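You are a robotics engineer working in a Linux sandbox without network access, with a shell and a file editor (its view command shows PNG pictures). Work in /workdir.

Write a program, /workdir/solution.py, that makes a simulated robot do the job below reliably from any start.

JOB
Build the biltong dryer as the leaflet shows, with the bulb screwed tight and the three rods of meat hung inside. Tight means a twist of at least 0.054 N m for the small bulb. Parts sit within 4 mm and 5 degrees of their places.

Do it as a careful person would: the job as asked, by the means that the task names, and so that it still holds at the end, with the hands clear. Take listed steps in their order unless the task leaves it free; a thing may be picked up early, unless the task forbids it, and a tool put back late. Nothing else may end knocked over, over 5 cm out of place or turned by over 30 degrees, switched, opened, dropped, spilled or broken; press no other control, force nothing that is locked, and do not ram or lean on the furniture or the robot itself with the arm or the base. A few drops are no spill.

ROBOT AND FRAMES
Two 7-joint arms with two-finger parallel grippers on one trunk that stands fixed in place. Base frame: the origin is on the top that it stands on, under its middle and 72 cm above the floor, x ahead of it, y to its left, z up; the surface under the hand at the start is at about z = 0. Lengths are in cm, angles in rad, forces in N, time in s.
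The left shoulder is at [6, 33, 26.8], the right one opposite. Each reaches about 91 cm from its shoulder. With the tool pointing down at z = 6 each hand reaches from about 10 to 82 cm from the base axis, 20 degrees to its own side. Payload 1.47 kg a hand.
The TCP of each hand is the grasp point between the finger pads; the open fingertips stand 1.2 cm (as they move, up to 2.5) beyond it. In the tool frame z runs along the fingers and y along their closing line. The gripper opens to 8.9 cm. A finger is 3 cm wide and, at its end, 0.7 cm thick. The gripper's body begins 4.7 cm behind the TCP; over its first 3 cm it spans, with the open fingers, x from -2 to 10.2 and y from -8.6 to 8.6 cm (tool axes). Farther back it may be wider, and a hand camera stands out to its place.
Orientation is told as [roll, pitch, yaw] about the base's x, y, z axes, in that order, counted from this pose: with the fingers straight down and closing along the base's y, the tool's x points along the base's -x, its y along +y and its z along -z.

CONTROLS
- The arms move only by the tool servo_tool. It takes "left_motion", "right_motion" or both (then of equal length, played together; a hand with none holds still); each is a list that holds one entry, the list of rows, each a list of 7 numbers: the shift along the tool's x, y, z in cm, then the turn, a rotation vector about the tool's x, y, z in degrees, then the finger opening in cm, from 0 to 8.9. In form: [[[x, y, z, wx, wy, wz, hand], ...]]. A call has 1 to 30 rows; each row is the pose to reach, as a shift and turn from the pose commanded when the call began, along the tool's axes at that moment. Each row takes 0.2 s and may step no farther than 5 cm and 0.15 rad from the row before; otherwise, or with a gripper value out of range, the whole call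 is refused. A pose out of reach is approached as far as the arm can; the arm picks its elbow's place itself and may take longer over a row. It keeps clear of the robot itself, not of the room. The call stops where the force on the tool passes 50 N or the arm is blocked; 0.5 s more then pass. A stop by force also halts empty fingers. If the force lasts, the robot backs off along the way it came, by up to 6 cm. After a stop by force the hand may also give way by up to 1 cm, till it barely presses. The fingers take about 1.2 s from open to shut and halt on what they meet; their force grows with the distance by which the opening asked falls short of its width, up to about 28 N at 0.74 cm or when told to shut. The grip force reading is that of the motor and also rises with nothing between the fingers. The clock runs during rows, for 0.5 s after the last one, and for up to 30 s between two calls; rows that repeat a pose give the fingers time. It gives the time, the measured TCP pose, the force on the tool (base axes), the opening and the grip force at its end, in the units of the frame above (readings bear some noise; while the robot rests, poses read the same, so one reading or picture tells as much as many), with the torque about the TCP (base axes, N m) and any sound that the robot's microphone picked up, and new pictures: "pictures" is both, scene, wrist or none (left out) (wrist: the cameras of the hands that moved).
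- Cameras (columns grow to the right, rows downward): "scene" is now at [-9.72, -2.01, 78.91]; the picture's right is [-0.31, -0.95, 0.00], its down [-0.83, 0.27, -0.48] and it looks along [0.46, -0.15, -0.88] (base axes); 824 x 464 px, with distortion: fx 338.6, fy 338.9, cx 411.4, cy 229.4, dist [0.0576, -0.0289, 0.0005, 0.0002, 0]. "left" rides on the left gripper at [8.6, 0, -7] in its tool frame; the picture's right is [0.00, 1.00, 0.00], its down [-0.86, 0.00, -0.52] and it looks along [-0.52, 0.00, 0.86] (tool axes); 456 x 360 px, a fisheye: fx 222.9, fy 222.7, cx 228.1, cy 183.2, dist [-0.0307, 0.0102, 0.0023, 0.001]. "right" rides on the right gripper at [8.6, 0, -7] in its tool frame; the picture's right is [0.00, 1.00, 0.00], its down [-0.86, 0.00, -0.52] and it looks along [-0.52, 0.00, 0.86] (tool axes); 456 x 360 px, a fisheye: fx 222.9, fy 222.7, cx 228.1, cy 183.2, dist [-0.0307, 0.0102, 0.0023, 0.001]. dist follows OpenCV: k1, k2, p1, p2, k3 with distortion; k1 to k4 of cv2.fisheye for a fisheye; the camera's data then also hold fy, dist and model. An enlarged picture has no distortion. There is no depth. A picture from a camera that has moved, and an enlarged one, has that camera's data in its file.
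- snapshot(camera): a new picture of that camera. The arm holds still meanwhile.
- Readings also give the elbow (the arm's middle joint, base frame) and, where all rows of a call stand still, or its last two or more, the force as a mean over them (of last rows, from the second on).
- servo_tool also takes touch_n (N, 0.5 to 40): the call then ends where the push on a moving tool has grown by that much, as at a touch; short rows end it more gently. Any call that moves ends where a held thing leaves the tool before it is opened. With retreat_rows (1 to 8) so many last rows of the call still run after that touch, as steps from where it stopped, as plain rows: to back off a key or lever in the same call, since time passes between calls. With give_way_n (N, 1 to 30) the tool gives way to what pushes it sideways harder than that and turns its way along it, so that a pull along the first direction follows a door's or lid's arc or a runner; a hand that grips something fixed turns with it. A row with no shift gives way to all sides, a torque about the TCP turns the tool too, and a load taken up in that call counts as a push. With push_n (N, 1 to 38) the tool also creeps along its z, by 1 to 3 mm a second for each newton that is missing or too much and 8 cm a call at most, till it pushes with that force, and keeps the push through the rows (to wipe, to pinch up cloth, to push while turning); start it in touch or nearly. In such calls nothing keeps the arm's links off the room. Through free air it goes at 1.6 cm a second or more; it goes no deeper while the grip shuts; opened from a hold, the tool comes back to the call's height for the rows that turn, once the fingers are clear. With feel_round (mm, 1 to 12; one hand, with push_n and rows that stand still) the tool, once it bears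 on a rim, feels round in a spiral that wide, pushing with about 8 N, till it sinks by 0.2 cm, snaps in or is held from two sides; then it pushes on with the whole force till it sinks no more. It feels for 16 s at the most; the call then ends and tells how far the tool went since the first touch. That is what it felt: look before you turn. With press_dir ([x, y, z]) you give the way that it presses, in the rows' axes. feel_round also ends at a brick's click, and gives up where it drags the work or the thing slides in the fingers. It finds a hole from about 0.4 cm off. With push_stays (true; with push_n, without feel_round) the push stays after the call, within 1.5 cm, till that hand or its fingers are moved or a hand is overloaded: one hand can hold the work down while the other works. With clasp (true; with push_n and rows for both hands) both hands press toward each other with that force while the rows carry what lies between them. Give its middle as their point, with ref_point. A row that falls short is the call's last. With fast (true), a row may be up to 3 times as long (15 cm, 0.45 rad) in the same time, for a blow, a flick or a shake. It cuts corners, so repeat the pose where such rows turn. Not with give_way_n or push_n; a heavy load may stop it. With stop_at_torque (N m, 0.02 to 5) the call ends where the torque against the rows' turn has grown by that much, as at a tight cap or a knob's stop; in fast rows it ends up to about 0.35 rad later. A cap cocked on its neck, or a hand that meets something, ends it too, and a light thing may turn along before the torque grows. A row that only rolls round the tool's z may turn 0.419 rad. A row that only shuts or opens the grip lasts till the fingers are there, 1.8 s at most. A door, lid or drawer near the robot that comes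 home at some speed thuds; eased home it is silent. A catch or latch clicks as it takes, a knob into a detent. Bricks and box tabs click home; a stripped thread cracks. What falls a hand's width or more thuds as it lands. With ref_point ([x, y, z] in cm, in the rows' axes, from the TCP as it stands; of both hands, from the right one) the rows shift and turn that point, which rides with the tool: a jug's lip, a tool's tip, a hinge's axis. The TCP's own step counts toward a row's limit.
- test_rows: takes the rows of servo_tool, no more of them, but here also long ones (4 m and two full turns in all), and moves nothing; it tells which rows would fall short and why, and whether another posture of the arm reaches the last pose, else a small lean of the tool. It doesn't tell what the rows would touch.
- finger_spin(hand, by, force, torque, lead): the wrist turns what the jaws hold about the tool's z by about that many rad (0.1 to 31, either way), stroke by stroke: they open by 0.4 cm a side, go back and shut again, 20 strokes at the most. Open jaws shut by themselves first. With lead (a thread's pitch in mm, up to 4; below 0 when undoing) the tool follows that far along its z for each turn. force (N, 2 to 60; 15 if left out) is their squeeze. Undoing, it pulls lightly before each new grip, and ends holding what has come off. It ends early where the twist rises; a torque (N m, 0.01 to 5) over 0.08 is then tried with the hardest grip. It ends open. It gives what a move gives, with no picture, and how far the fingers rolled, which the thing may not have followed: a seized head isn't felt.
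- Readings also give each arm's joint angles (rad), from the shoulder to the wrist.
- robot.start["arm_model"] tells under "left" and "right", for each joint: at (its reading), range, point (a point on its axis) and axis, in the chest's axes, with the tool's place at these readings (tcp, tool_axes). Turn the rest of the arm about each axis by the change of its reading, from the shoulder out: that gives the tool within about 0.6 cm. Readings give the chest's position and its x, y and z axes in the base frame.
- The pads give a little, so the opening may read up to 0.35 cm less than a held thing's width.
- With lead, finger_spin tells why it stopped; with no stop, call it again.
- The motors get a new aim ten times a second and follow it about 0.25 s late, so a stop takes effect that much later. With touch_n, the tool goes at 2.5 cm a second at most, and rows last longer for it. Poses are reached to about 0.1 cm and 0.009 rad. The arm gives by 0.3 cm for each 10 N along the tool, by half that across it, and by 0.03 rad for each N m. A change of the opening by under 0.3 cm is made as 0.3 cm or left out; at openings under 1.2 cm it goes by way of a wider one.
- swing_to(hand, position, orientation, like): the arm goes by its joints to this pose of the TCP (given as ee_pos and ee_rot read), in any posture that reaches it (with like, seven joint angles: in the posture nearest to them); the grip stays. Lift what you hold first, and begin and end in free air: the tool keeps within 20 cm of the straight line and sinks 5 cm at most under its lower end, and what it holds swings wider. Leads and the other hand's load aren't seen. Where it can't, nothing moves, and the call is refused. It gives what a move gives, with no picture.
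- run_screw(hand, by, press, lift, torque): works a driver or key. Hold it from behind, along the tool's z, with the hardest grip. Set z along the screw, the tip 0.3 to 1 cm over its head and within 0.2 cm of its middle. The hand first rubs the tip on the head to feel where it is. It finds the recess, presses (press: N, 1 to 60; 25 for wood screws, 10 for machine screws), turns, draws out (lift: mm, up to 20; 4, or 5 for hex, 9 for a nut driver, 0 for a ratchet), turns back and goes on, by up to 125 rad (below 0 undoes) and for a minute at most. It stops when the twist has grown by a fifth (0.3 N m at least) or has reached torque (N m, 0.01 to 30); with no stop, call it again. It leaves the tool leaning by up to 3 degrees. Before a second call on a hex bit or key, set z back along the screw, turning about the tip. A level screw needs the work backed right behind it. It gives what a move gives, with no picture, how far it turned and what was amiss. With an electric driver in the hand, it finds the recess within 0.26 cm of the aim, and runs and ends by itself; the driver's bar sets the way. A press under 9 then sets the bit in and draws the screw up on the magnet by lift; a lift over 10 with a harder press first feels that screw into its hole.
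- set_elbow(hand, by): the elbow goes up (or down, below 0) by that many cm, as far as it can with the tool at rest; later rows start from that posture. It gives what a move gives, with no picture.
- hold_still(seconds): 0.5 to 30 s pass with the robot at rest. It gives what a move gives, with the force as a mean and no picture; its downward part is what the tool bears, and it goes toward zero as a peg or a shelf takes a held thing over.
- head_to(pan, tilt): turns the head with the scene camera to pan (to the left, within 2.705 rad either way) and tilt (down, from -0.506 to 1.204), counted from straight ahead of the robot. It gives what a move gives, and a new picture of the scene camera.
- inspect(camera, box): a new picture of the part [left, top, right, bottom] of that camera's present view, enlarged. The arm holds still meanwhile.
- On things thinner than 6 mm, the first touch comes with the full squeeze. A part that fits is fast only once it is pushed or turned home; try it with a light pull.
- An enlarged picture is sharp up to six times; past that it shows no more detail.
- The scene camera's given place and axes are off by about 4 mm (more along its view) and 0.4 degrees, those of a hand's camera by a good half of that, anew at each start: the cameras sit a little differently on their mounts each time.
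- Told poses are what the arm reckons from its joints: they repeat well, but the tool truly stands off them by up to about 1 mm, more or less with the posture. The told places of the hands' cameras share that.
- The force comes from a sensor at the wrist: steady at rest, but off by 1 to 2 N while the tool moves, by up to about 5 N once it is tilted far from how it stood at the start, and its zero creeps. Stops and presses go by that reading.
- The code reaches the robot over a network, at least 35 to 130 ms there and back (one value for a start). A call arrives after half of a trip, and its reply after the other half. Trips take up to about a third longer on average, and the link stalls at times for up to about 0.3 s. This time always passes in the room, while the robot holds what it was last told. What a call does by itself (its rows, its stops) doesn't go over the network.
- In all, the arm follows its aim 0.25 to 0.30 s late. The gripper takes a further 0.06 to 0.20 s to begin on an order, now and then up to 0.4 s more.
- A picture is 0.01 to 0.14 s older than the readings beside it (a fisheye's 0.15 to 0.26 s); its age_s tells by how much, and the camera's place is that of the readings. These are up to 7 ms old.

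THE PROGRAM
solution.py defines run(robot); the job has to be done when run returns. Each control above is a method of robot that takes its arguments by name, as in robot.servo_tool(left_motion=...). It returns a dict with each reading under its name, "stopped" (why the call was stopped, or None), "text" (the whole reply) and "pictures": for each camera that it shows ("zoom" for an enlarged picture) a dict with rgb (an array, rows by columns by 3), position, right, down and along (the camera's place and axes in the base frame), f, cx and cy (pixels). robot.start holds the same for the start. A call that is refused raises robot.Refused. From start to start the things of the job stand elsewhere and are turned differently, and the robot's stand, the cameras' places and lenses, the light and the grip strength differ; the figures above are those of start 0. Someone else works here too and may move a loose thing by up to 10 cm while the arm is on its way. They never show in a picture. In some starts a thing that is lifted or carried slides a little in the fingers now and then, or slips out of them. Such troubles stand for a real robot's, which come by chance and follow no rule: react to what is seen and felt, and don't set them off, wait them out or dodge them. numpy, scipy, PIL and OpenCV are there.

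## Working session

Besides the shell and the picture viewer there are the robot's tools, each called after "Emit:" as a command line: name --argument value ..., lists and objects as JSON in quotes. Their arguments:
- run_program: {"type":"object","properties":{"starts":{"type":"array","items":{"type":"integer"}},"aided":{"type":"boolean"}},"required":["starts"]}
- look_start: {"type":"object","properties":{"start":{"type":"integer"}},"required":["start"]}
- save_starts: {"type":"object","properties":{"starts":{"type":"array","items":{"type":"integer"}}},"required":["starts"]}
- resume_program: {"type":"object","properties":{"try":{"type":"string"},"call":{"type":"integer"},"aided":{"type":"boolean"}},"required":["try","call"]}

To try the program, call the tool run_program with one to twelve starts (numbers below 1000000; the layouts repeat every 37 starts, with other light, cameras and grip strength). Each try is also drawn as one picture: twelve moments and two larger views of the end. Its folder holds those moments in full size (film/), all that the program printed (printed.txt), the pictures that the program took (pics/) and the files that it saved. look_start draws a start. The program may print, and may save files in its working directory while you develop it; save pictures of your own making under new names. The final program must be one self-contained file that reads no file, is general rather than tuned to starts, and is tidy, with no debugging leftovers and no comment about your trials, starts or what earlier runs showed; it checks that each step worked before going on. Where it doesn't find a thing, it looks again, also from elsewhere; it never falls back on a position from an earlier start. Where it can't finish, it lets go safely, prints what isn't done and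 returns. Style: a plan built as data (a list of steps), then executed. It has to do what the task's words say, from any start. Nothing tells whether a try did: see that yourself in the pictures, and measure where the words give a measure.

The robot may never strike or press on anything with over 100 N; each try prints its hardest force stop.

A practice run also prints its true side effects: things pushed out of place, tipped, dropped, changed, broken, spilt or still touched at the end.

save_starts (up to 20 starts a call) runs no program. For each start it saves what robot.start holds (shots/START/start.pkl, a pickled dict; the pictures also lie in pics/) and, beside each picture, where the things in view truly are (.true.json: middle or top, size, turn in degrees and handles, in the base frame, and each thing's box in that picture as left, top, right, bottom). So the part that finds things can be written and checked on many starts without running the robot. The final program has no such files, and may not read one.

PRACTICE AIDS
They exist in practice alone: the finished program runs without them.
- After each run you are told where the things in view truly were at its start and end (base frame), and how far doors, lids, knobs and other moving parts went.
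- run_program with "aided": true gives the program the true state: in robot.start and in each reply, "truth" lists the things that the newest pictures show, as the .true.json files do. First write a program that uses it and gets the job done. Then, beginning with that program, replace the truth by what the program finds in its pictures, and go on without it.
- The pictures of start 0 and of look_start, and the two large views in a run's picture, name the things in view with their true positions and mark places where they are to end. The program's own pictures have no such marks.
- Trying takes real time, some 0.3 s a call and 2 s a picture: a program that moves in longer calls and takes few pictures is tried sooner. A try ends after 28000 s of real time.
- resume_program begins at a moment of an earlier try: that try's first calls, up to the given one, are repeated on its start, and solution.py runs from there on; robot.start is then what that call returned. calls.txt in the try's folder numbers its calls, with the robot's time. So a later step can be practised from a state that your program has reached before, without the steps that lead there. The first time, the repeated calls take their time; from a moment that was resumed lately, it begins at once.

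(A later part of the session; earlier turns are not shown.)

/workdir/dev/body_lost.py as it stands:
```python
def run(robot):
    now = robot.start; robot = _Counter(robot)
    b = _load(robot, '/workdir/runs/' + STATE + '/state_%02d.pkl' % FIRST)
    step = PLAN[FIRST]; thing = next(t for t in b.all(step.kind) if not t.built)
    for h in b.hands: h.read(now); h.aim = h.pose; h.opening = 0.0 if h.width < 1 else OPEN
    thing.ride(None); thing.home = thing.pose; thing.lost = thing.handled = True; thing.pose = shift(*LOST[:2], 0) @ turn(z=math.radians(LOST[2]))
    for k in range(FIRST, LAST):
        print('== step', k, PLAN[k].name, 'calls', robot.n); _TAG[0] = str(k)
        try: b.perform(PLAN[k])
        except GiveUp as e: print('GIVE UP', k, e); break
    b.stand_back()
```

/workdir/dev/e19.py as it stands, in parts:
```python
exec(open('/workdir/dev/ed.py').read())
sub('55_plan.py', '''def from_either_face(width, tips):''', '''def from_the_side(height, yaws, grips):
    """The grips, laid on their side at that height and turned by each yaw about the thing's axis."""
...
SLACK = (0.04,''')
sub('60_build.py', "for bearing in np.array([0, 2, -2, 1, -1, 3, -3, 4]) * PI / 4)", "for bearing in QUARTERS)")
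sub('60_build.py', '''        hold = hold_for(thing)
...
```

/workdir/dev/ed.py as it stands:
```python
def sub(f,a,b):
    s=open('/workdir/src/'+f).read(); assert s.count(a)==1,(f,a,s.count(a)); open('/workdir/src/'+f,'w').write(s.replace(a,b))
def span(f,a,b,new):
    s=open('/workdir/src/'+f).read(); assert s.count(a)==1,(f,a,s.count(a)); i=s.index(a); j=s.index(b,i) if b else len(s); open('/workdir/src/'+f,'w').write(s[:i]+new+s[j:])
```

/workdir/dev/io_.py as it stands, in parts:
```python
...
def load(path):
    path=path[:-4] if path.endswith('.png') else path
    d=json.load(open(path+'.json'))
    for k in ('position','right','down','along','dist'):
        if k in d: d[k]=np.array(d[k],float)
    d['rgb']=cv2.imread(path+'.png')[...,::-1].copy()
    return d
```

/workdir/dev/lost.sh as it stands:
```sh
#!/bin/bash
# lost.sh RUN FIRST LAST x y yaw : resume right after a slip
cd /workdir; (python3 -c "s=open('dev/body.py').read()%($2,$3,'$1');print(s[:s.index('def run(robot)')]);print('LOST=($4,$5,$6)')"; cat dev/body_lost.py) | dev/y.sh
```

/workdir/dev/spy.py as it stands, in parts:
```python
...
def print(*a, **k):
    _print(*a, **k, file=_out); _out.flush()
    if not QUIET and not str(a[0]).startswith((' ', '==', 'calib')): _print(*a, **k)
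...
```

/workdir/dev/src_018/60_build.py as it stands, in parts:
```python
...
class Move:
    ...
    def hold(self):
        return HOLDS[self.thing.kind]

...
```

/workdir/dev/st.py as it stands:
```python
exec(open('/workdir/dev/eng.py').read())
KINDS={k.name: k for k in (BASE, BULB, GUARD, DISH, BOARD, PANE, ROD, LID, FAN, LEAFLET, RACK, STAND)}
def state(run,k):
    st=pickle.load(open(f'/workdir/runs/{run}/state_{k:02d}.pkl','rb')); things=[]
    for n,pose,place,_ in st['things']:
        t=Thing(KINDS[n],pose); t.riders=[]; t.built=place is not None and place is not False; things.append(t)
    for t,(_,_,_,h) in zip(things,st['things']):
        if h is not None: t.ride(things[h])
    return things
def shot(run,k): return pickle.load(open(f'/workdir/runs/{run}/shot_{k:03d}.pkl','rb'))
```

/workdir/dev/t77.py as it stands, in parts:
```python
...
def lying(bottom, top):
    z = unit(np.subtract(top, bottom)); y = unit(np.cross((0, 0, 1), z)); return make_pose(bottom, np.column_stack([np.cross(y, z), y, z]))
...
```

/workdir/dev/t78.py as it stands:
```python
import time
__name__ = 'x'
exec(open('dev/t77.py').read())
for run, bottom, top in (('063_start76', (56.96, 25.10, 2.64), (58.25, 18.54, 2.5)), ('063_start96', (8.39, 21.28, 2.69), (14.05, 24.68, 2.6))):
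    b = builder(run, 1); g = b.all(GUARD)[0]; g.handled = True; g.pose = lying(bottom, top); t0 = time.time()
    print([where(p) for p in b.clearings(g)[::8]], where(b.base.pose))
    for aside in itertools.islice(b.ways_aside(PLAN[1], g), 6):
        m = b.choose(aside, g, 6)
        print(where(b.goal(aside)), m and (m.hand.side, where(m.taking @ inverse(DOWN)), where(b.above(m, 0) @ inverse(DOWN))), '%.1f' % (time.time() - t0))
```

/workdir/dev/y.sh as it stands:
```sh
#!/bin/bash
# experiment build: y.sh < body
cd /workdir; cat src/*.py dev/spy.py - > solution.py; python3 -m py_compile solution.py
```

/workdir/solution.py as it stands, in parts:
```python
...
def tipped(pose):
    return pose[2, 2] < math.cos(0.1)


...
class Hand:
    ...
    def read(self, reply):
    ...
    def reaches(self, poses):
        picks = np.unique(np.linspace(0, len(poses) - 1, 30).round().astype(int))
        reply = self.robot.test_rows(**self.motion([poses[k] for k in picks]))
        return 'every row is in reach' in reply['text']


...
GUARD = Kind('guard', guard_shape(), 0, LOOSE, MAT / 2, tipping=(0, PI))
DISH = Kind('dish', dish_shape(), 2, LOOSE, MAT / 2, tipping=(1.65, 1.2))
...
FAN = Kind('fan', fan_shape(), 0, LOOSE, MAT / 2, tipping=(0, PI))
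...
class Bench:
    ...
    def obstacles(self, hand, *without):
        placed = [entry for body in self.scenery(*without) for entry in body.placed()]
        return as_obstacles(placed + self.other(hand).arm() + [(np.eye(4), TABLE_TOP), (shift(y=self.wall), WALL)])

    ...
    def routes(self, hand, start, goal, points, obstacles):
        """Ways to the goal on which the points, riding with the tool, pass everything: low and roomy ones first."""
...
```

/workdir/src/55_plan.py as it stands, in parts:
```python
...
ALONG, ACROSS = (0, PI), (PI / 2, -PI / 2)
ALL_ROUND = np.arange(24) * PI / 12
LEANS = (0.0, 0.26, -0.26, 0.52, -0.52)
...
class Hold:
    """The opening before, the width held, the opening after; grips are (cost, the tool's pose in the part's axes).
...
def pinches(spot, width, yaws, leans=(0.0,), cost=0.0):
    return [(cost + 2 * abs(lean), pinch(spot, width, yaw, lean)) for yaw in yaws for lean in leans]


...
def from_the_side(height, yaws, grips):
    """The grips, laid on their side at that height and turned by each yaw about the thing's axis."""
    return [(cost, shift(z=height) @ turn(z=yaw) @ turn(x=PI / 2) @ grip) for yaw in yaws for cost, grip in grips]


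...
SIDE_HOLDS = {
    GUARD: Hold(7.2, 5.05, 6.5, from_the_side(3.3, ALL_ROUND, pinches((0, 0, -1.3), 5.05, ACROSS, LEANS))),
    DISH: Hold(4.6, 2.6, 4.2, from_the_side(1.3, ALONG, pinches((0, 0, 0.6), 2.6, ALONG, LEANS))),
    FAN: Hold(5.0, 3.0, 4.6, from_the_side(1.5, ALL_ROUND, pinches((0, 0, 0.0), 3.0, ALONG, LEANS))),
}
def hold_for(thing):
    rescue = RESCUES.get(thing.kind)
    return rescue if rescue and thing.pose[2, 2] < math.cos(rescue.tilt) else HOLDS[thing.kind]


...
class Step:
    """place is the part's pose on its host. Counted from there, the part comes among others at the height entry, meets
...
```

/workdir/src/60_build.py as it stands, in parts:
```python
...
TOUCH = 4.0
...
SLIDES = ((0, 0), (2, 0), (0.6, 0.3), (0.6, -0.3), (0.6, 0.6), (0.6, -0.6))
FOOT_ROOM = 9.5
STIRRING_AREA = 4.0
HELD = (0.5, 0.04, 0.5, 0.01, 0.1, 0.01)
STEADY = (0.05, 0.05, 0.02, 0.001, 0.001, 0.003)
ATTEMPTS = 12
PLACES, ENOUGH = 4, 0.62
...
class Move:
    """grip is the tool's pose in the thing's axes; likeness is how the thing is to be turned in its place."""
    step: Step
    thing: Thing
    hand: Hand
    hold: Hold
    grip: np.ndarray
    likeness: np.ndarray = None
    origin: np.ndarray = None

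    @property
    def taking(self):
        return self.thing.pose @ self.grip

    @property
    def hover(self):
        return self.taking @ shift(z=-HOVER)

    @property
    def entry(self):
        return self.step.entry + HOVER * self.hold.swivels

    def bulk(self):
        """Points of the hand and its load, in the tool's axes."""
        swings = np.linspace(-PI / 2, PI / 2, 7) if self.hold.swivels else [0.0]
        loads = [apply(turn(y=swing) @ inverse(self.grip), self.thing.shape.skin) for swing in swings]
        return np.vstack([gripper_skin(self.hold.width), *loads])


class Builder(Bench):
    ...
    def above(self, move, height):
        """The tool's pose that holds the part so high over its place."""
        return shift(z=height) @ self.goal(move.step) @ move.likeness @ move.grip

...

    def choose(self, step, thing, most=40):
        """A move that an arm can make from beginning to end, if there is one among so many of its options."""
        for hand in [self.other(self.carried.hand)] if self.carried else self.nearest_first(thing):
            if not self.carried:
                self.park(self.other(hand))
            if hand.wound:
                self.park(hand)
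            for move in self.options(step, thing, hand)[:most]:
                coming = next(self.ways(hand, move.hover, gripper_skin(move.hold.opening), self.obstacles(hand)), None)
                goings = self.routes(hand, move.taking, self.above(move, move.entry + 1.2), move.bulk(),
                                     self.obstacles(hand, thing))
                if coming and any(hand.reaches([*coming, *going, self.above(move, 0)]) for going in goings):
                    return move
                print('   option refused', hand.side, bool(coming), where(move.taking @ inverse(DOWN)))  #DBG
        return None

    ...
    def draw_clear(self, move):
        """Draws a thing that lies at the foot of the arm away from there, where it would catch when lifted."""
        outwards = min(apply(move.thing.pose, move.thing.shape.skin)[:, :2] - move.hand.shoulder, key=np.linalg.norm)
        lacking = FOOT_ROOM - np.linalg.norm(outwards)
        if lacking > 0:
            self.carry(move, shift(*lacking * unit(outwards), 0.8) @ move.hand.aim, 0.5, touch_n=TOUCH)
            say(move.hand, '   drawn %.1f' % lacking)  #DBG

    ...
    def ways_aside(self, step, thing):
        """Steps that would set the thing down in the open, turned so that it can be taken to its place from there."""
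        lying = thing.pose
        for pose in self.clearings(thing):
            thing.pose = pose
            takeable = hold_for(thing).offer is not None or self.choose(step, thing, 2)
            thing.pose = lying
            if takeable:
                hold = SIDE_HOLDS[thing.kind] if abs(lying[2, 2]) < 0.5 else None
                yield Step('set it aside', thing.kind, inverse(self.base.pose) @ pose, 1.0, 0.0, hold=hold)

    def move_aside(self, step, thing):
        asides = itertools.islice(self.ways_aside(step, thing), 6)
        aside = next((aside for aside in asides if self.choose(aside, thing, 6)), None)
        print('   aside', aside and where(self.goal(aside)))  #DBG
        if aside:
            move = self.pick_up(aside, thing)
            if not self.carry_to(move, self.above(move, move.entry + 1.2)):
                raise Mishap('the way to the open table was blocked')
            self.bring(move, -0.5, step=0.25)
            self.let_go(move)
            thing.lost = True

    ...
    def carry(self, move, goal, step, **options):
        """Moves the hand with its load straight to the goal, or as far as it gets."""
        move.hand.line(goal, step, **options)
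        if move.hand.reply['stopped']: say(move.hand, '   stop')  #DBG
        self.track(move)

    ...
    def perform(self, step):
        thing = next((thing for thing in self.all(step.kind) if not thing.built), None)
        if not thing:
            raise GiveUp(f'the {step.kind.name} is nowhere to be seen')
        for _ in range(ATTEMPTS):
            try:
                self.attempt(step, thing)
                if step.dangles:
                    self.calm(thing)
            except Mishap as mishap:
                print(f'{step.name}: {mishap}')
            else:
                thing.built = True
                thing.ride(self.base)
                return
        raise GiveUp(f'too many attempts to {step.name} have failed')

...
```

```bash
cd /workdir && dev/lost.sh 063_start96 1 2 6.1 19.9 0; sed -n 108,118p runs/063_start76/calls.txt
```

```text
108 280.4 s servo_tool
109 282.7 s test_rows
110 282.9 s test_rows
111 282.9 s test_rows
112 287.3 s servo_tool
113 288.2 s set_elbow
114 288.3 s inspect
115 288.4 s inspect
116 293.1 s servo_tool
117 293.2 s snapshot
118 293.3 s snapshot
```

Emit:
resume_program --try "063_start96" --call 116

```text
start 96: the program ran to its end; ended at 2193 s after 10969 calls; force stops 0; side effects: none; picture: runs/064_start96/film.png
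truly, at the start (base frame, cm): dryer base middle [31.0, -13.5, 2.2], turned -90.0 degrees; bulb guard middle [6.1, 19.8, 3.3], turned -5.0 degrees; drip dish middle [30.3, 33.6, 2.0], turned -114.0 degrees; end board middle [48.1, 23.0, 8.1], turned 180.0 degrees; window pane middle [39.5, 23.0, 7.4], turned -90.0 degrees; drip dish middle [18.4, 34.3, 1.7], turned 36.0 degrees; end board middle [52.7, 23.0, 8.1], turned 180.0 degrees; window pane middle [43.7, 23.0, 7.4], turned -90.0 degrees; rod of biltong middle [43.1, -50.8, 8.6], turned -92.0 degrees; rod of biltong middle [47.3, -50.9, 8.6], turned -92.0 degrees; rod of biltong middle [51.5, -51.1, 8.6], turned -92.0 degrees; dryer lid middle [23.3, -57.2, 2.1], turned 144.0 degrees; round fan middle [26.8, 21.3, 2.2], turned -76.0 degrees; small bulb middle [34.1, 19.0, 3.3], turned -90.0 degrees; biltong dryer leaflet middle [53.5, -13.5, 13.3], turned -90.0 degrees; panel rack middle [38.5, 23.0, 1.6], turned -90.0 degrees
truly, at the end (base frame, cm): dryer base middle [31.0, -13.5, 2.2], turned -90.0 degrees; bulb guard middle [11.3, 23.1, 2.6], turned -58.0 degrees; drip dish middle [30.3, 33.6, 2.0], turned -114.0 degrees; end board middle [48.1, 23.0, 8.1], turned 180.0 degrees; window pane middle [39.5, 23.0, 7.4], turned -90.0 degrees; drip dish middle [18.4, 34.3, 1.7], turned 36.0 degrees; end board middle [52.7, 23.0, 8.1], turned 180.0 degrees; window pane middle [43.7, 23.0, 7.4], turned -90.0 degrees; rod of biltong middle [43.1, -50.8, 8.6], turned -92.0 degrees; rod of biltong middle [47.3, -50.9, 8.6], turned -92.0 degrees; rod of biltong middle [51.5, -51.1, 8.6], turned -92.0 degrees; dryer lid middle [23.3, -57.2, 2.1], turned 144.0 degrees; round fan middle [26.8, 21.3, 2.2], turned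 -76.0 degrees; small bulb middle [31.2, -13.5, 5.5], turned -117.0 degrees; rod stand middle [38.1, -50.6, 7.1], turned -92.0 degrees; panel rack middle [38.5, 23.0, 1.6], turned -90.0 degrees
set the guard over the bulb: neither hand can take the guard to its place
set the guard over the bulb: neither hand can take the guard to its place
set the guard over the bulb: neither hand can take the guard to its place
set the guard over the bulb: neither hand can take the guard to its place
set the guard over the bulb: neither hand can take the guard to its place
set the guard over the bulb: neither hand can take the guard to its place
set the guard over the bulb: neither hand can take the guard to its place
set the guard over the bulb: neither hand can take the guard to its place
set the guard over the bulb: neither hand can take the guard to its place
set the guard over the bulb: neither hand can take the guard to its place
set the guard over the bulb: neither hand can take the guard to its place
set the guard over the bulb: neither hand can take the guard to its place
GIVE UP 1 too many attempts to set the guard over the bulb have failed
```

```bash
cd /workdir; head -700 runs/064_start96/log.txt | grep -v "   cand\|elbow" | sed 's/no reach: ."row [0-9, ]*(row [0-9]*://; s/no reach: ..row [0-9, ]*(row [0-9]*://' | cut -c1-110 | uniq -c -w 40 | head -70; grep -c . runs/064_start96/log.txt; sed -n 1,3p runs/064_start96/calls.txt; python3 - <<'EOF'
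import pickle
for k in (3,4,5,6,7,8,9):
    s=pickle.load(open('/workdir/runs/064_start96/shot_%03d.pkl'%k,'rb')); print(s['camera'], s['hands']['left'][0][:3,3].round(1))
EOF
```

```text
      1 == step 1 set the guard over the bulb calls 96
      1    examine guard 0.61 0.72 (14.18 24.76 2.73 y-148.9 t89.8) -> (8.39 21.24 2.75 y-148.5 t90.1) 9
     10     the arm would meet the robot's body; short by 5.6 cm and 0.0 rad; another posture of the arm reaches the l
      1    option refused left True (13.22 24.18 3.53 y31.4 t44.2)
     10     the arm would meet the robot's body; short by 5.4 cm and 0.0 rad; another posture of the arm reaches the l
      1    option refused left True (12.97 23.75 3.66 y-144.6 t33.2)
     10     the arm would meet the robot's body; short by 2.8 cm and 0.0 rad; another posture of the arm reaches the l
      1    option refused left True (12.97 23.75 3.66 y35.4 t33.2)
     10     the arm would meet the robot's body; short by 3.4 cm and 0.0 rad; another posture of the arm reaches the l
      1    option refused left True (13.32 24.01 3.51 y37.5 t46.2)
     10     the arm would meet the robot's body; short by 5.8 cm and 0.0 rad; no clear posture reaches the last pose f
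      1    option refused left False (13.11 24.36 3.51 y25.3 t46.2)
      1    option refused right False (13.22 24.18 3.53 y31.4 t44.2)
      1    option refused right False (13.11 24.36 3.51 y25.3 t46.2)
     10     the arm would meet the robot's body; short by 5.6 cm and 0.0 rad; another posture of the arm reaches the l
      1    option refused left True (11.41 22.65 4.12 y35.4 t33.1)
     10     the arm would meet the robot's body; short by 4.4 cm and 0.0 rad; another posture of the arm reaches the l
      1    option refused left True (11.41 22.65 4.12 y-144.6 t33.1)
     10     the arm would meet the robot's body; short by 3.0 cm and 0.0 rad; another posture of the arm reaches the l
      1    option refused left True (11.39 22.68 3.98 y29.4 t21.1)
     10     the arm would meet the robot's body; short by 4.1 cm and 0.0 rad; another posture of the arm reaches the l
      1    option refused left True (11.39 22.68 3.98 y-150.6 t21.1)
     10     the arm would meet the robot's body; short by 1.3 cm and 0.0 rad; another posture of the arm reaches the l
      1    option refused left True (11.41 22.65 4.12 y27.3 t33.0)
     10     the arm would meet the robot's body; short by 4.6 cm and 0.0 rad; another posture of the arm reaches the l
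      1    option refused left True (11.41 22.65 4.12 y-152.7 t33.0)
     10     the arm would meet the other arm; short by 5.1 cm and 0.0 rad; another posture of the arm reaches the last
      1    option refused right True (11.34 22.75 3.67 y-148.6 t15.1)
     10     the arm would meet the robot's body; short by 2.8 cm and 0.0 rad; another posture of the arm reaches the l
      1    option refused right True (11.39 22.68 3.98 y-150.6 t21.1)
     10     the arm would meet the other arm; short by 6.6 cm and 0.0 rad; another posture of the arm reaches the last
      1    option refused right True (11.34 22.75 3.67 y31.4 t15.1)
     10     the arm would meet the robot's body; short by 2.0 cm and 0.0 rad; another posture of the arm reaches the l
      1    option refused right True (11.39 22.68 3.98 y29.4 t21.1)
      5     the arm would meet the other arm; short by 4.0 cm and 0.297 rad; another posture of the arm reaches the la
     10     the arm would meet the robot's body; short by 0.7 cm and 0.0 rad; another posture of the arm reaches the l
      1    option refused right True (11.41 22.65 4.12 y27.3 t33.0)
      2     the arm would meet the other arm; short by 0.5 cm and 0.017 rad; another posture of the arm reaches the la
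      1     the arm would meet the robot's body; short by 4.0 cm and 0.07 rad; another posture of the arm reaches the 
      2     the arm would meet the other arm; short by 0.5 cm and 0.017 rad; another posture of the arm reaches the la
     10     the arm would meet the robot's body; short by 1.7 cm and 0.0 rad; another posture of the arm reaches the l
      1    option refused right True (11.41 22.65 4.12 y-152.7 t33.0)
     10     the arm would meet the robot's body; short by 4.1 cm and 0.0 rad; another posture of the arm reaches the l
      1    option refused left True (11.39 22.68 3.98 y29.4 t21.1)
     10     the arm would meet the robot's body; short by 4.4 cm and 0.0 rad; another posture of the arm reaches the l
      1    option refused left True (11.41 22.65 4.12 y35.4 t33.1)
     10     the arm would meet the robot's body; short by 4.1 cm and 0.0 rad; another posture of the arm reaches the l
      1    option refused left True (11.41 22.65 4.12 y27.3 t33.0)
     10     the arm would meet the robot's body; short by 4.1 cm and 0.0 rad; another posture of the arm reaches the l
      1    option refused left True (11.39 22.68 3.98 y-150.6 t21.1)
     10     the arm would meet the robot's body; short by 1.7 cm and 0.0 rad; another posture of the arm reaches the l
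      1    option refused left True (11.41 22.65 4.12 y-152.7 t33.0)
     10     the arm would meet the robot's body; short by 2.3 cm and 0.0 rad; another posture of the arm reaches the l
      1    option refused left True (11.41 22.65 4.12 y-144.6 t33.1)
     10     the arm would meet the robot's body; short by 4.2 cm and 0.0 rad; another posture of the arm reaches the l
      1    option refused right True (11.39 22.68 3.98 y-150.6 t21.1)
     10     the arm would meet the robot's body; short by 3.4 cm and 0.052 rad; another posture of the arm reaches the
      1    option refused right True (11.39 22.68 3.98 y29.4 t21.1)
     10     the arm would meet the other arm; short by 5.1 cm and 0.0 rad; another posture of the arm reaches the last
      1    option refused right True (11.34 22.75 3.67 y31.4 t15.1)
      2     the arm would meet the other arm; short by 0.5 cm and 0.017 rad; another posture of the arm reaches the la
      1     the arm would meet the robot's body; short by 4.0 cm and 0.07 rad; another posture of the arm reaches the 
      2     the arm would meet the other arm; short by 0.5 cm and 0.017 rad; another posture of the arm reaches the la
     10     the arm would meet the robot's body; short by 2.5 cm and 0.0 rad; another posture of the arm reaches the l
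      1    option refused right True (11.41 22.65 4.12 y-152.7 t33.0)
     10     the arm would meet the other arm; short by 6.6 cm and 0.0 rad; another posture of the arm reaches the last
      1    option refused right True (11.34 22.75 3.67 y-148.6 t15.1)
      5     the arm would meet the other arm; short by 4.0 cm and 0.297 rad; another posture of the arm reaches the la
     10     the arm would meet the robot's body; short by 2.9 cm and 0.052 rad; another posture of the arm reaches the
      1    option refused right True (11.41 22.65 4.12 y27.3 t33.0)
10763
1 0.1 s snapshot
2 0.9 s test_rows
3 7.3 s servo_tool
left [16.9  9.3 31.6]
left [ 6.2  7.  31.7]
left [17.3  9.5 31.6]
scene [31.5 21.5 36. ]
left [25.5 15.8 31.7]
left [26.8 17.4 31.6]
scene [26.8 17.4 31.6]
```

```bash
cd /workdir && cat > dev/e20.py <<'EOF'
exec(open('/workdir/dev/ed.py').read())
sub('60_build.py', '''    @property
    def entry(self):''', '''    @property
    def backs_out(self):
        """Whether the hand has to leave as it came, since the part lies tipped below the shoulder."""
        below = np.linalg.norm(self.taking[:2, 3] - self.hand.shoulder) < BELOW_SHOULDER
        return below and tipped(self.thing.pose) and not self.hold.swivels

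    @property
    def entry(self):''')
sub('60_build.py', "FOOT_ROOM = 9.5\n", "FOOT_ROOM, BELOW_SHOULDER = 9.5, 17.0\n")
sub('60_build.py', '''                goings = self.routes(hand, move.taking, self.above(move, move.entry + 1.2), move.bulk(),
                                     self.obstacles(hand, thing))
''', '''                goings = self.routes(hand, move.hover if move.backs_out else move.taking,
                                     self.above(move, move.entry + 1.2), move.bulk(), self.obstacles(hand, thing))
''')
sub('60_build.py', '''        if lacking > 0:
            self.carry(''', '''        if move.backs_out:
            self.carry(move, move.hover, 0.5, touch_n=TOUCH)
        elif lacking > 0:
            self.carry(''')
sub('60_build.py', '''        asides = itertools.islice(self.ways_aside(step, thing), 6)
        aside = next((aside for aside in asides if self.choose(aside, thing, 6)), None)
''', '''        asides = itertools.islice(self.ways_aside(step, thing), 3)
        aside = next((aside for aside in asides if self.choose(aside, thing, 3)), None)
''')
sub('60_build.py', "self.choose(step, thing, 2)", "self.choose(step, thing, 1)")
sub('60_build.py', "def choose(self, step, thing, most=40):", "def choose(self, step, thing, most=24):")
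sub('60_build.py', '''        for _ in range(ATTEMPTS):
            try:''', '''        patience = ATTEMPTS
        while patience > 0:
            try:''')
sub('60_build.py', '''                print(f'{step.name}: {mishap}')
''', '''                print(f'{step.name}: {mishap}')
                patience -= 3 if isinstance(mishap, OutOfReach) else 1
''')
sub('60_build.py', "ATTEMPTS = 12", "ATTEMPTS = 14")
EOF
python3 dev/e20.py && dev/final.sh && dev/lost.sh 063_start96 1 2 6.1 19.9 0 && echo "ATTEMPTS = 5" >> solution.py; for f in runs/0[4-6]*/log.txt; do awk -v f=$f '/option refused/{n++} /  take /{if(n>m)m=n; n=0} END{if(m>5)print f, m}' $f; done; awk '/the way to the dryer was blocked/{exit} {a[NR%12]=$0} END{for(i=1;i<=12;i++)print a[(NR+i)%12]}' runs/063_start105/log.txt | cut -c1-220
```

```text
 2032 11573 97232 solution.py
0
runs/040_start105/log.txt 14
runs/063_start105/log.txt 15
   no reach: ['row 9, 10, 11 (row 9: the arm is stretched; short by 3.6 cm and 0.0 rad; another posture of the arm reaches the last pose)']
   no reach: ['row 8, 9, 10 (row 8: the arm is stretched; short by 3.6 cm and 0.0 rad; another posture of the arm reaches the last pose)']
   no reach: ['row 7, 8, 9 (row 7: the arm is stretched; short by 3.6 cm and 0.0 rad; another posture of the arm reaches the last pose)']
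   no reach: ['row 8, 9, 10 (row 8: the arm is stretched; short by 3.6 cm and 0.0 rad; another posture of the arm reaches the last pose)']
   no reach: ['row 8, 9, 10, 11, 12, 13, 14, 15, 16, 17, 18 (row 8: the arm is stretched; short by 3.6 cm and 0.0 rad; another posture of the arm reaches the last 
   no reach: ['row 9, 10, 11 (row 9: the arm is stretched; short by 1.5 cm and 0.0 rad; another posture of the arm reaches the last pose)']
   no reach: ['row 8, 9, 10 (row 8: the arm is stretched; short by 1.5 cm and 0.0 rad; another posture of the arm reaches the last pose)']
   no reach: ['row 8, 9 (row 8: the arm is stretched; short by 1.5 cm and 0.0 rad; another posture of the arm reaches the last pose)']
   no reach: ['row 9 (row 9: the arm is stretched; short by 1.5 cm and 0.0 rad; another posture of the arm reaches the last pose)']
   no reach: ['row 8, 9, 10, 11, 12, 13, 14, 15, 16, 17, 18 (row 8: the arm is stretched; short by 1.5 cm and 0.0 rad; another posture of the arm reaches the last 
   travel not possible left (31.12 -13.48 15.58 y45.2 t15.0)
   examine guard 0.75 (70.06 12.81 -0.16 y-0.0 t0.2) -> (70.07 12.86 -0.18 y-0.0 t0.3) 42
```

Emit:
resume_program --try "063_start96" --call 116

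```text
start 96: the program ran to its end; ended at 786 s after 250 calls; force stops 0; side effects: none; picture: runs/065_start96/film.png
truly, at the start (base frame, cm): dryer base middle [31.0, -13.5, 2.2], turned -90.0 degrees; bulb guard middle [6.1, 19.8, 3.3], turned -5.0 degrees; drip dish middle [30.3, 33.6, 2.0], turned -114.0 degrees; end board middle [48.1, 23.0, 8.1], turned 180.0 degrees; window pane middle [39.5, 23.0, 7.4], turned -90.0 degrees; drip dish middle [18.4, 34.3, 1.7], turned 36.0 degrees; end board middle [52.7, 23.0, 8.1], turned 180.0 degrees; window pane middle [43.7, 23.0, 7.4], turned -90.0 degrees; rod of biltong middle [43.1, -50.8, 8.6], turned -92.0 degrees; rod of biltong middle [47.3, -50.9, 8.6], turned -92.0 degrees; rod of biltong middle [51.5, -51.1, 8.6], turned -92.0 degrees; dryer lid middle [23.3, -57.2, 2.1], turned 144.0 degrees; round fan middle [26.8, 21.3, 2.2], turned -76.0 degrees; small bulb middle [34.1, 19.0, 3.3], turned -90.0 degrees; biltong dryer leaflet middle [53.5, -13.5, 13.3], turned -90.0 degrees; panel rack middle [38.5, 23.0, 1.6], turned -90.0 degrees
truly, at the end (base frame, cm): dryer base middle [31.0, -13.5, 2.2], turned -90.0 degrees; bulb guard middle [11.3, 23.1, 2.6], turned -58.0 degrees; drip dish middle [30.3, 33.6, 2.0], turned -114.0 degrees; end board middle [48.1, 23.0, 8.1], turned 180.0 degrees; window pane middle [39.5, 23.0, 7.4], turned -90.0 degrees; drip dish middle [18.4, 34.3, 1.7], turned 36.0 degrees; end board middle [52.7, 23.0, 8.1], turned 180.0 degrees; window pane middle [43.7, 23.0, 7.4], turned -90.0 degrees; rod of biltong middle [43.1, -50.8, 8.6], turned -92.0 degrees; rod of biltong middle [47.3, -50.9, 8.6], turned -92.0 degrees; rod of biltong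 middle [51.5, -51.1, 8.6], turned -92.0 degrees; dryer lid middle [23.3, -57.2, 2.1], turned 144.0 degrees; round fan middle [26.8, 21.3, 2.2], turned -76.0 degrees; small bulb middle [31.2, -13.5, 5.5], turned -117.0 degrees; rod stand middle [38.1, -50.6, 7.1], turned -92.0 degrees; panel rack middle [38.5, 23.0, 1.6], turned -90.0 degrees
set the guard over the bulb: the guard was not where it had been
set the guard over the bulb: the guard was not where it had been
set the guard over the bulb: the guard was not where it had been
set the guard over the bulb: the guard was not where it had been
set the guard over the bulb: the guard was not where it had been
GIVE UP 1 too many attempts to set the guard over the bulb have failed
```

```bash
cd /workdir; grep -v "   cand\|elbow\|no reach" runs/065_start96/log.txt | cut -c1-200 | head -40; cat dev/t45.py
```

```text
== step 1 set the guard over the bulb calls 96
   examine guard 0.74 0.59 0.61 0.72 (8.47 21.46 2.54 y29.6 t87.8) -> (8.38 21.26 2.75 y31.2 t90.0) 9
  take left (13.21 24.19 3.54 y31.2 t44.2) put (30.43 -13.48 8.11 y-0.2 t45.8)
   examine guard 0.75 0.65 (8.38 21.26 2.75 y1.2 t90.0) -> (8.39 21.29 2.59 y1.5 t89.9) 10
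   failed 356.2 [17.51, 26.78, 8.72] F [-0.5, -0.3, 0.5] T [0.07, -0.13, 0.01] w 7.16  ["row 3 (row 3: the arm would meet the robot's body; short by 0.6 cm and 0.0 rad)"] [0.497, -0.393, -0.627, 2.904
set the guard over the bulb: the guard was not where it had been
   examine guard 0.60 0.61 0.79 0.79 (14.20 24.68 2.95 y-149.6 t90.1) -> (8.37 21.25 2.77 y-148.1 t90.1) 20
  take left (13.20 24.18 3.55 y31.6 t44.2) put (30.43 -13.48 8.11 y-0.2 t45.8)
   examine guard 0.71 0.60 (8.37 21.25 2.77 y1.9 t90.1) -> (8.35 21.25 2.60 y2.2 t89.9) 21
   failed 433.2 [17.46, 26.78, 8.71] F [-0.6, -0.3, 0.4] T [0.06, -0.13, 0.01] w 7.16  ["row 3 (row 3: the arm would meet the robot's body; short by 0.6 cm and 0.0 rad)"] [0.785, -0.522, -0.965, 2.908
set the guard over the bulb: the guard was not where it had been
   examine guard 0.59 0.75 (14.18 24.76 2.88 y-149.1 t90.2) -> (8.37 21.23 2.81 y-148.5 t90.1) 31
   travel not possible right (40.34 -64.25 31.72 y-134.2 t2.9)
   travel not possible right (30.79 -68.49 32.21 y180.0 t11.5)
  take left (13.19 24.17 3.59 y31.4 t44.3) put (30.43 -13.48 8.11 y-0.2 t45.8)
   examine guard 0.74 0.64 (8.37 21.23 2.81 y1.5 t90.1) -> (8.38 21.27 2.56 y1.7 t89.9) 54
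   failed 629.9 [17.55, 26.81, 8.69] F [-0.6, 0.0, 0.4] T [0.02, -0.12, 0.04] w 7.16  ["row 3 (row 3: the arm would meet the robot's body; short by 0.5 cm and 0.0 rad)"] [0.51, -0.386, -0.642, 2.901, 
set the guard over the bulb: the guard was not where it had been
   examine guard 0.59 0.55 0.74 0.53 (14.18 24.73 2.96 y-149.4 t90.5) -> (8.36 21.24 2.81 y-148.5 t90.1) 64
  take left (12.94 23.75 3.73 y-144.5 t33.2) put (30.26 -13.48 7.68 y179.8 t60.2)
   examine guard 0.79 0.64 (8.36 21.24 2.81 y1.5 t90.1) -> (8.37 21.29 2.60 y1.6 t89.3) 65
   examine guard 0.88 (8.37 21.29 2.60 y1.6 t89.3) -> (8.33 21.24 2.58 y1.7 t89.4) 67
   near 1.00
   failed 700.1 [15.42, 24.06, 7.58] F [-0.5, 0.2, 0.1] T [-0.02, -0.1, 0.03] w 7.16  ["row 1 (row 1: the arm would meet the robot's body; short by 0.5 cm and 0.0 rad)"] [0.604, -0.524, -0.298, 3.004,
set the guard over the bulb: the guard was not where it had been
   examine guard 0.62 0.61 0.60 0.74 0.74 (14.19 24.67 2.99 y-149.7 t90.1) -> (8.38 21.23 2.79 y-148.5 t90.1) 76
  take left (13.20 24.18 3.57 y31.4 t44.3) put (30.43 -13.48 8.11 y-0.2 t45.8)
   examine guard 0.72 0.61 (8.38 21.23 2.79 y1.5 t90.1) -> (8.38 21.27 2.62 y1.6 t89.9) 77
   failed 774.5 [17.52, 26.81, 8.7] F [-0.5, -0.3, 0.4] T [0.07, -0.12, 0.01] w 7.16  ["row 3 (row 3: the arm would meet the robot's body; short by 0.6 cm and 0.0 rad)"] [0.745, -0.499, -0.922, 2.908,
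set the guard over the bulb: the guard was not where it had been
GIVE UP 1 too many attempts to set the guard over the bulb have failed
exec(open('/workdir/dev/st.py').read())
ims=[]
for run,n in [a.split(':') for a in sys.argv[2:]]:
    s=shot(run,int(n)); im=s['data']['rgb'][...,::-1].copy(); im=cv2.resize(im,None,fx=456/im.shape[1],fy=456/im.shape[1])
    cv2.putText(im,run+' '+n,(4,14),0,.45,(0,255,255)); ims.append(im)
sheet(ims,int(sys.argv[1]))
```

```bash
cd /workdir && cat > dev/e21.py <<'EOF'
exec(open('/workdir/dev/ed.py').read())
span('60_build.py', '''    @property
    def backs_out(self):''', '''    @property
    def entry(self):''', '')
sub('60_build.py', "FOOT_ROOM, BELOW_SHOULDER = 9.5, 17.0\n", "FOOT_ROOM = 9.5\n")
sub('60_build.py', '''                goings = self.routes(hand, move.hover if move.backs_out else move.taking,
                                     self.above(move, move.entry + 1.2), move.bulk(), self.obstacles(hand, thing))
                if coming and any(hand.reaches([*coming, *going, self.above(move, 0)]) for going in goings):
                    return move
''', '''                goings = self.routes(hand, move.taking, self.above(move, move.entry + 1.2), move.bulk(),
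                                     self.obstacles(hand, thing))
                if (coming and hand.reaches([*coming, move.taking])
                        and any(hand.reaches([*coming, *going, self.above(move, 0)]) for going in goings)):
                    return move
''')
sub('60_build.py', '''        if move.backs_out:
            self.carry(move, move.hover, 0.5, touch_n=TOUCH)
        elif lacking > 0:
''', '''        if lacking > 0:
''')
sub('60_build.py', "most=24", "most=30")
sub('60_build.py', '''            if takeable:
                hold = SIDE_HOLDS[thing.kind] if abs(lying[2, 2]) < 0.5 else None
                yield Step(''', '''            for hold in holds if takeable else ():
                yield Step(''')
sub('60_build.py', '''        lying = thing.pose
        for pose in self.clearings''', '''        lying = thing.pose
        holds = SIDE_HOLDS[thing.kind] if abs(lying[2, 2]) < 0.5 else [hold_for(thing)]
        for pose in self.clearings''')
sub('60_build.py', "self.ways_aside(step, thing), 3)", "self.ways_aside(step, thing), 6)")
sub('60_build.py', "self.choose(aside, thing, 3)", "self.choose(aside, thing, 4)")
span('55_plan.py', "    GUARD: Hold(7.2, 5.05, 6.5, from_the_side", "}\n", '''    GUARD: [Hold(7.2, 5.05, 6.5, from_the_side(3.3, ALL_ROUND, pinches((0, 0, -1.3), 5.05, ACROSS, LEANS))),
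            Hold(8.5, 6.55, 8.0, from_the_side(3.3, ALL_ROUND, pinches((0, 0, -0.5), 6.55, ALONG)))],
    DISH: [Hold(4.6, 2.6, 4.2, from_the_side(1.3, ALONG, pinches((0, 0, 0.6), 2.6, ALONG, LEANS)))],
    FAN: [Hold(5.0, 3.0, 4.6, from_the_side(1.5, ALL_ROUND, pinches((0, 0, -0.5), 3.0, ALONG)))],
''')
EOF
python3 dev/e21.py && dev/final.sh && sed -i "s/b.choose(aside, g, 6)/b.choose(aside, g, 4)/; s/print(where(b.goal(aside)), m/print(aside.hold.width, where(b.goal(aside)), m/" dev/t78.py && python3 dev/t78.py && dev/lost.sh 063_start96 1 2 6.1 19.9 0 && echo "ATTEMPTS = 6" >> solution.py
```

```text
 2026 11544 96979 solution.py
0
['(9.63 14.95 2.70 y-78.9 t91.2)', '(9.63 -5.05 2.70 y-78.9 t91.2)'] (26.27 -8.29 0.03 y-0.5 t0.1)
5.05 (9.63 14.95 2.70 y-78.9 t91.2) ('left', '(57.60 21.84 3.53 y101.1 t1.2)', '(10.27 11.69 3.58 y101.1 t1.2)') 1.0
6.55 (9.63 14.95 2.70 y-78.9 t91.2) ('left', '(58.32 21.98 3.84 y-168.6 t30.0)', '(10.99 11.82 3.89 y-168.6 t30.0)') 1.9
5.05 (7.03 11.07 2.70 y11.1 t91.2) ('left', '(57.60 21.84 3.53 y-78.9 t1.2)', '(10.34 11.47 3.55 y11.0 t15.0)') 3.5
6.55 (7.03 11.07 2.70 y11.1 t91.2) ('left', '(58.32 21.98 3.84 y11.4 t30.0)', '(10.37 11.34 4.04 y101.0 t15.0)') 4.1
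5.05 (13.51 12.35 2.70 y-168.9 t91.2) ('left', '(57.60 21.84 3.53 y-78.9 t1.2)', '(10.30 11.46 3.55 y-168.7 t15.0)') 5.6
6.55 (13.51 12.35 2.70 y-168.9 t91.2) ('left', '(57.97 21.91 3.98 y-168.7 t15.0)', '(10.31 11.33 4.04 y101.3 t15.0)') 6.3
['(12.39 -10.19 2.65 y31.0 t90.8)', '(12.39 -15.19 2.65 y31.0 t90.8)', '(12.39 19.81 2.65 y31.0 t90.8)', '(12.39 14.81 2.65 y31.0 t90.8)', '(12.39 -0.19 2.65 y31.0 t90.8)'] (31.22 -13.49 0.06 y-0.2 t0.1)
5.05 (12.39 -10.19 2.65 y31.0 t90.8) ('left', '(11.40 22.70 3.88 y28.9 t20.5)', '(15.23 -8.48 3.88 y31.0 t14.1)') 0.8
6.55 (12.39 -10.19 2.65 y31.0 t90.8) ('left', '(11.61 22.36 3.91 y120.8 t30.0)', '(15.43 -8.81 4.02 y120.9 t15.0)') 0.9
5.05 (16.92 -11.32 2.65 y121.0 t90.8) ('left', '(11.40 22.70 3.88 y28.9 t20.5)', '(15.21 -8.48 3.88 y121.0 t14.1)') 1.4
6.55 (16.92 -11.32 2.65 y121.0 t90.8) ('left', '(11.61 22.36 3.91 y120.8 t30.0)', '(15.53 -8.28 4.02 y-149.1 t15.0)') 1.5
5.05 (13.52 -5.66 2.65 y-59.0 t90.8) ('left', '(11.40 22.70 3.88 y-151.1 t20.5)', '(15.23 -8.51 3.88 y121.0 t14.1)') 2.2
6.55 (13.52 -5.66 2.65 y-59.0 t90.8) ('left', '(11.61 22.36 3.91 y120.8 t30.0)', '(15.23 -8.51 4.07 y31.0 t0.8)') 2.3
```

Emit:
resume_program --try "063_start96" --call 116

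```text
start 96: the program ran to its end; ended at 474 s after 142 calls; force stops 0; side effects: none; picture: runs/066_start96/film.png
truly, at the start (base frame, cm): dryer base middle [31.0, -13.5, 2.2], turned -90.0 degrees; bulb guard middle [6.1, 19.8, 3.3], turned -5.0 degrees; drip dish middle [30.3, 33.6, 2.0], turned -114.0 degrees; end board middle [48.1, 23.0, 8.1], turned 180.0 degrees; window pane middle [39.5, 23.0, 7.4], turned -90.0 degrees; drip dish middle [18.4, 34.3, 1.7], turned 36.0 degrees; end board middle [52.7, 23.0, 8.1], turned 180.0 degrees; window pane middle [43.7, 23.0, 7.4], turned -90.0 degrees; rod of biltong middle [43.1, -50.8, 8.6], turned -92.0 degrees; rod of biltong middle [47.3, -50.9, 8.6], turned -92.0 degrees; rod of biltong middle [51.5, -51.1, 8.6], turned -92.0 degrees; dryer lid middle [23.3, -57.2, 2.1], turned 144.0 degrees; round fan middle [26.8, 21.3, 2.2], turned -76.0 degrees; small bulb middle [34.1, 19.0, 3.3], turned -90.0 degrees; biltong dryer leaflet middle [53.5, -13.5, 13.3], turned -90.0 degrees; panel rack middle [38.5, 23.0, 1.6], turned -90.0 degrees
truly, at the end (base frame, cm): dryer base middle [31.0, -13.5, 2.2], turned -90.0 degrees; bulb guard middle [31.2, -13.5, 5.7], turned 0.0 degrees; drip dish middle [30.3, 33.6, 2.0], turned -114.0 degrees; end board middle [48.1, 23.0, 8.1], turned 180.0 degrees; window pane middle [39.5, 23.0, 7.4], turned -90.0 degrees; drip dish middle [18.4, 34.3, 1.7], turned 36.0 degrees; end board middle [52.7, 23.0, 8.1], turned 180.0 degrees; window pane middle [43.7, 23.0, 7.4], turned -90.0 degrees; rod of biltong middle [43.1, -50.8, 8.6], turned -92.0 degrees; rod of biltong middle [47.3, -50.9, 8.6], turned -92.0 degrees; rod of biltong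 middle [51.5, -51.1, 8.6], turned -92.0 degrees; dryer lid middle [23.3, -57.2, 2.1], turned 144.0 degrees; round fan middle [26.8, 21.3, 2.2], turned -76.0 degrees; small bulb middle [31.2, -13.5, 5.5], turned -117.0 degrees; rod stand middle [38.1, -50.6, 7.1], turned -92.0 degrees; panel rack middle [38.5, 23.0, 1.6], turned -90.0 degrees
set the guard over the bulb: neither hand can take the guard to its place
```

```bash
cd /workdir && cat dev/final.sh && bash dev/final.sh && wc -l solution.py && grep -nE "open\(|DBG|pickle|np\.load|imwrite|\.save\(|truth" solution.py | head; python -c "import ast;ast.parse(open('solution.py').read())"; python -m pyflakes solution.py 2>&1 | head
```

```text
#!/bin/bash
# final build: concatenates the sources without the debug lines
cd /workdir
python3 - <<'PY'
import glob, re
parts = []
for name in sorted(glob.glob('src/*.py')):
    lines = [line for line in open(name).read().split('\n') if not line.rstrip().endswith('#DBG')]
    parts.append('\n'.join(lines).strip('\n'))
open('solution.py', 'w').write('\n\n\n'.join(parts) + '\n')
PY
python3 -m py_compile solution.py && wc solution.py && awk 'length > 120' solution.py | wc -l
 2026 11544 96979 solution.py
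0
2026 solution.py
python3.13: No module named pyflakes
```

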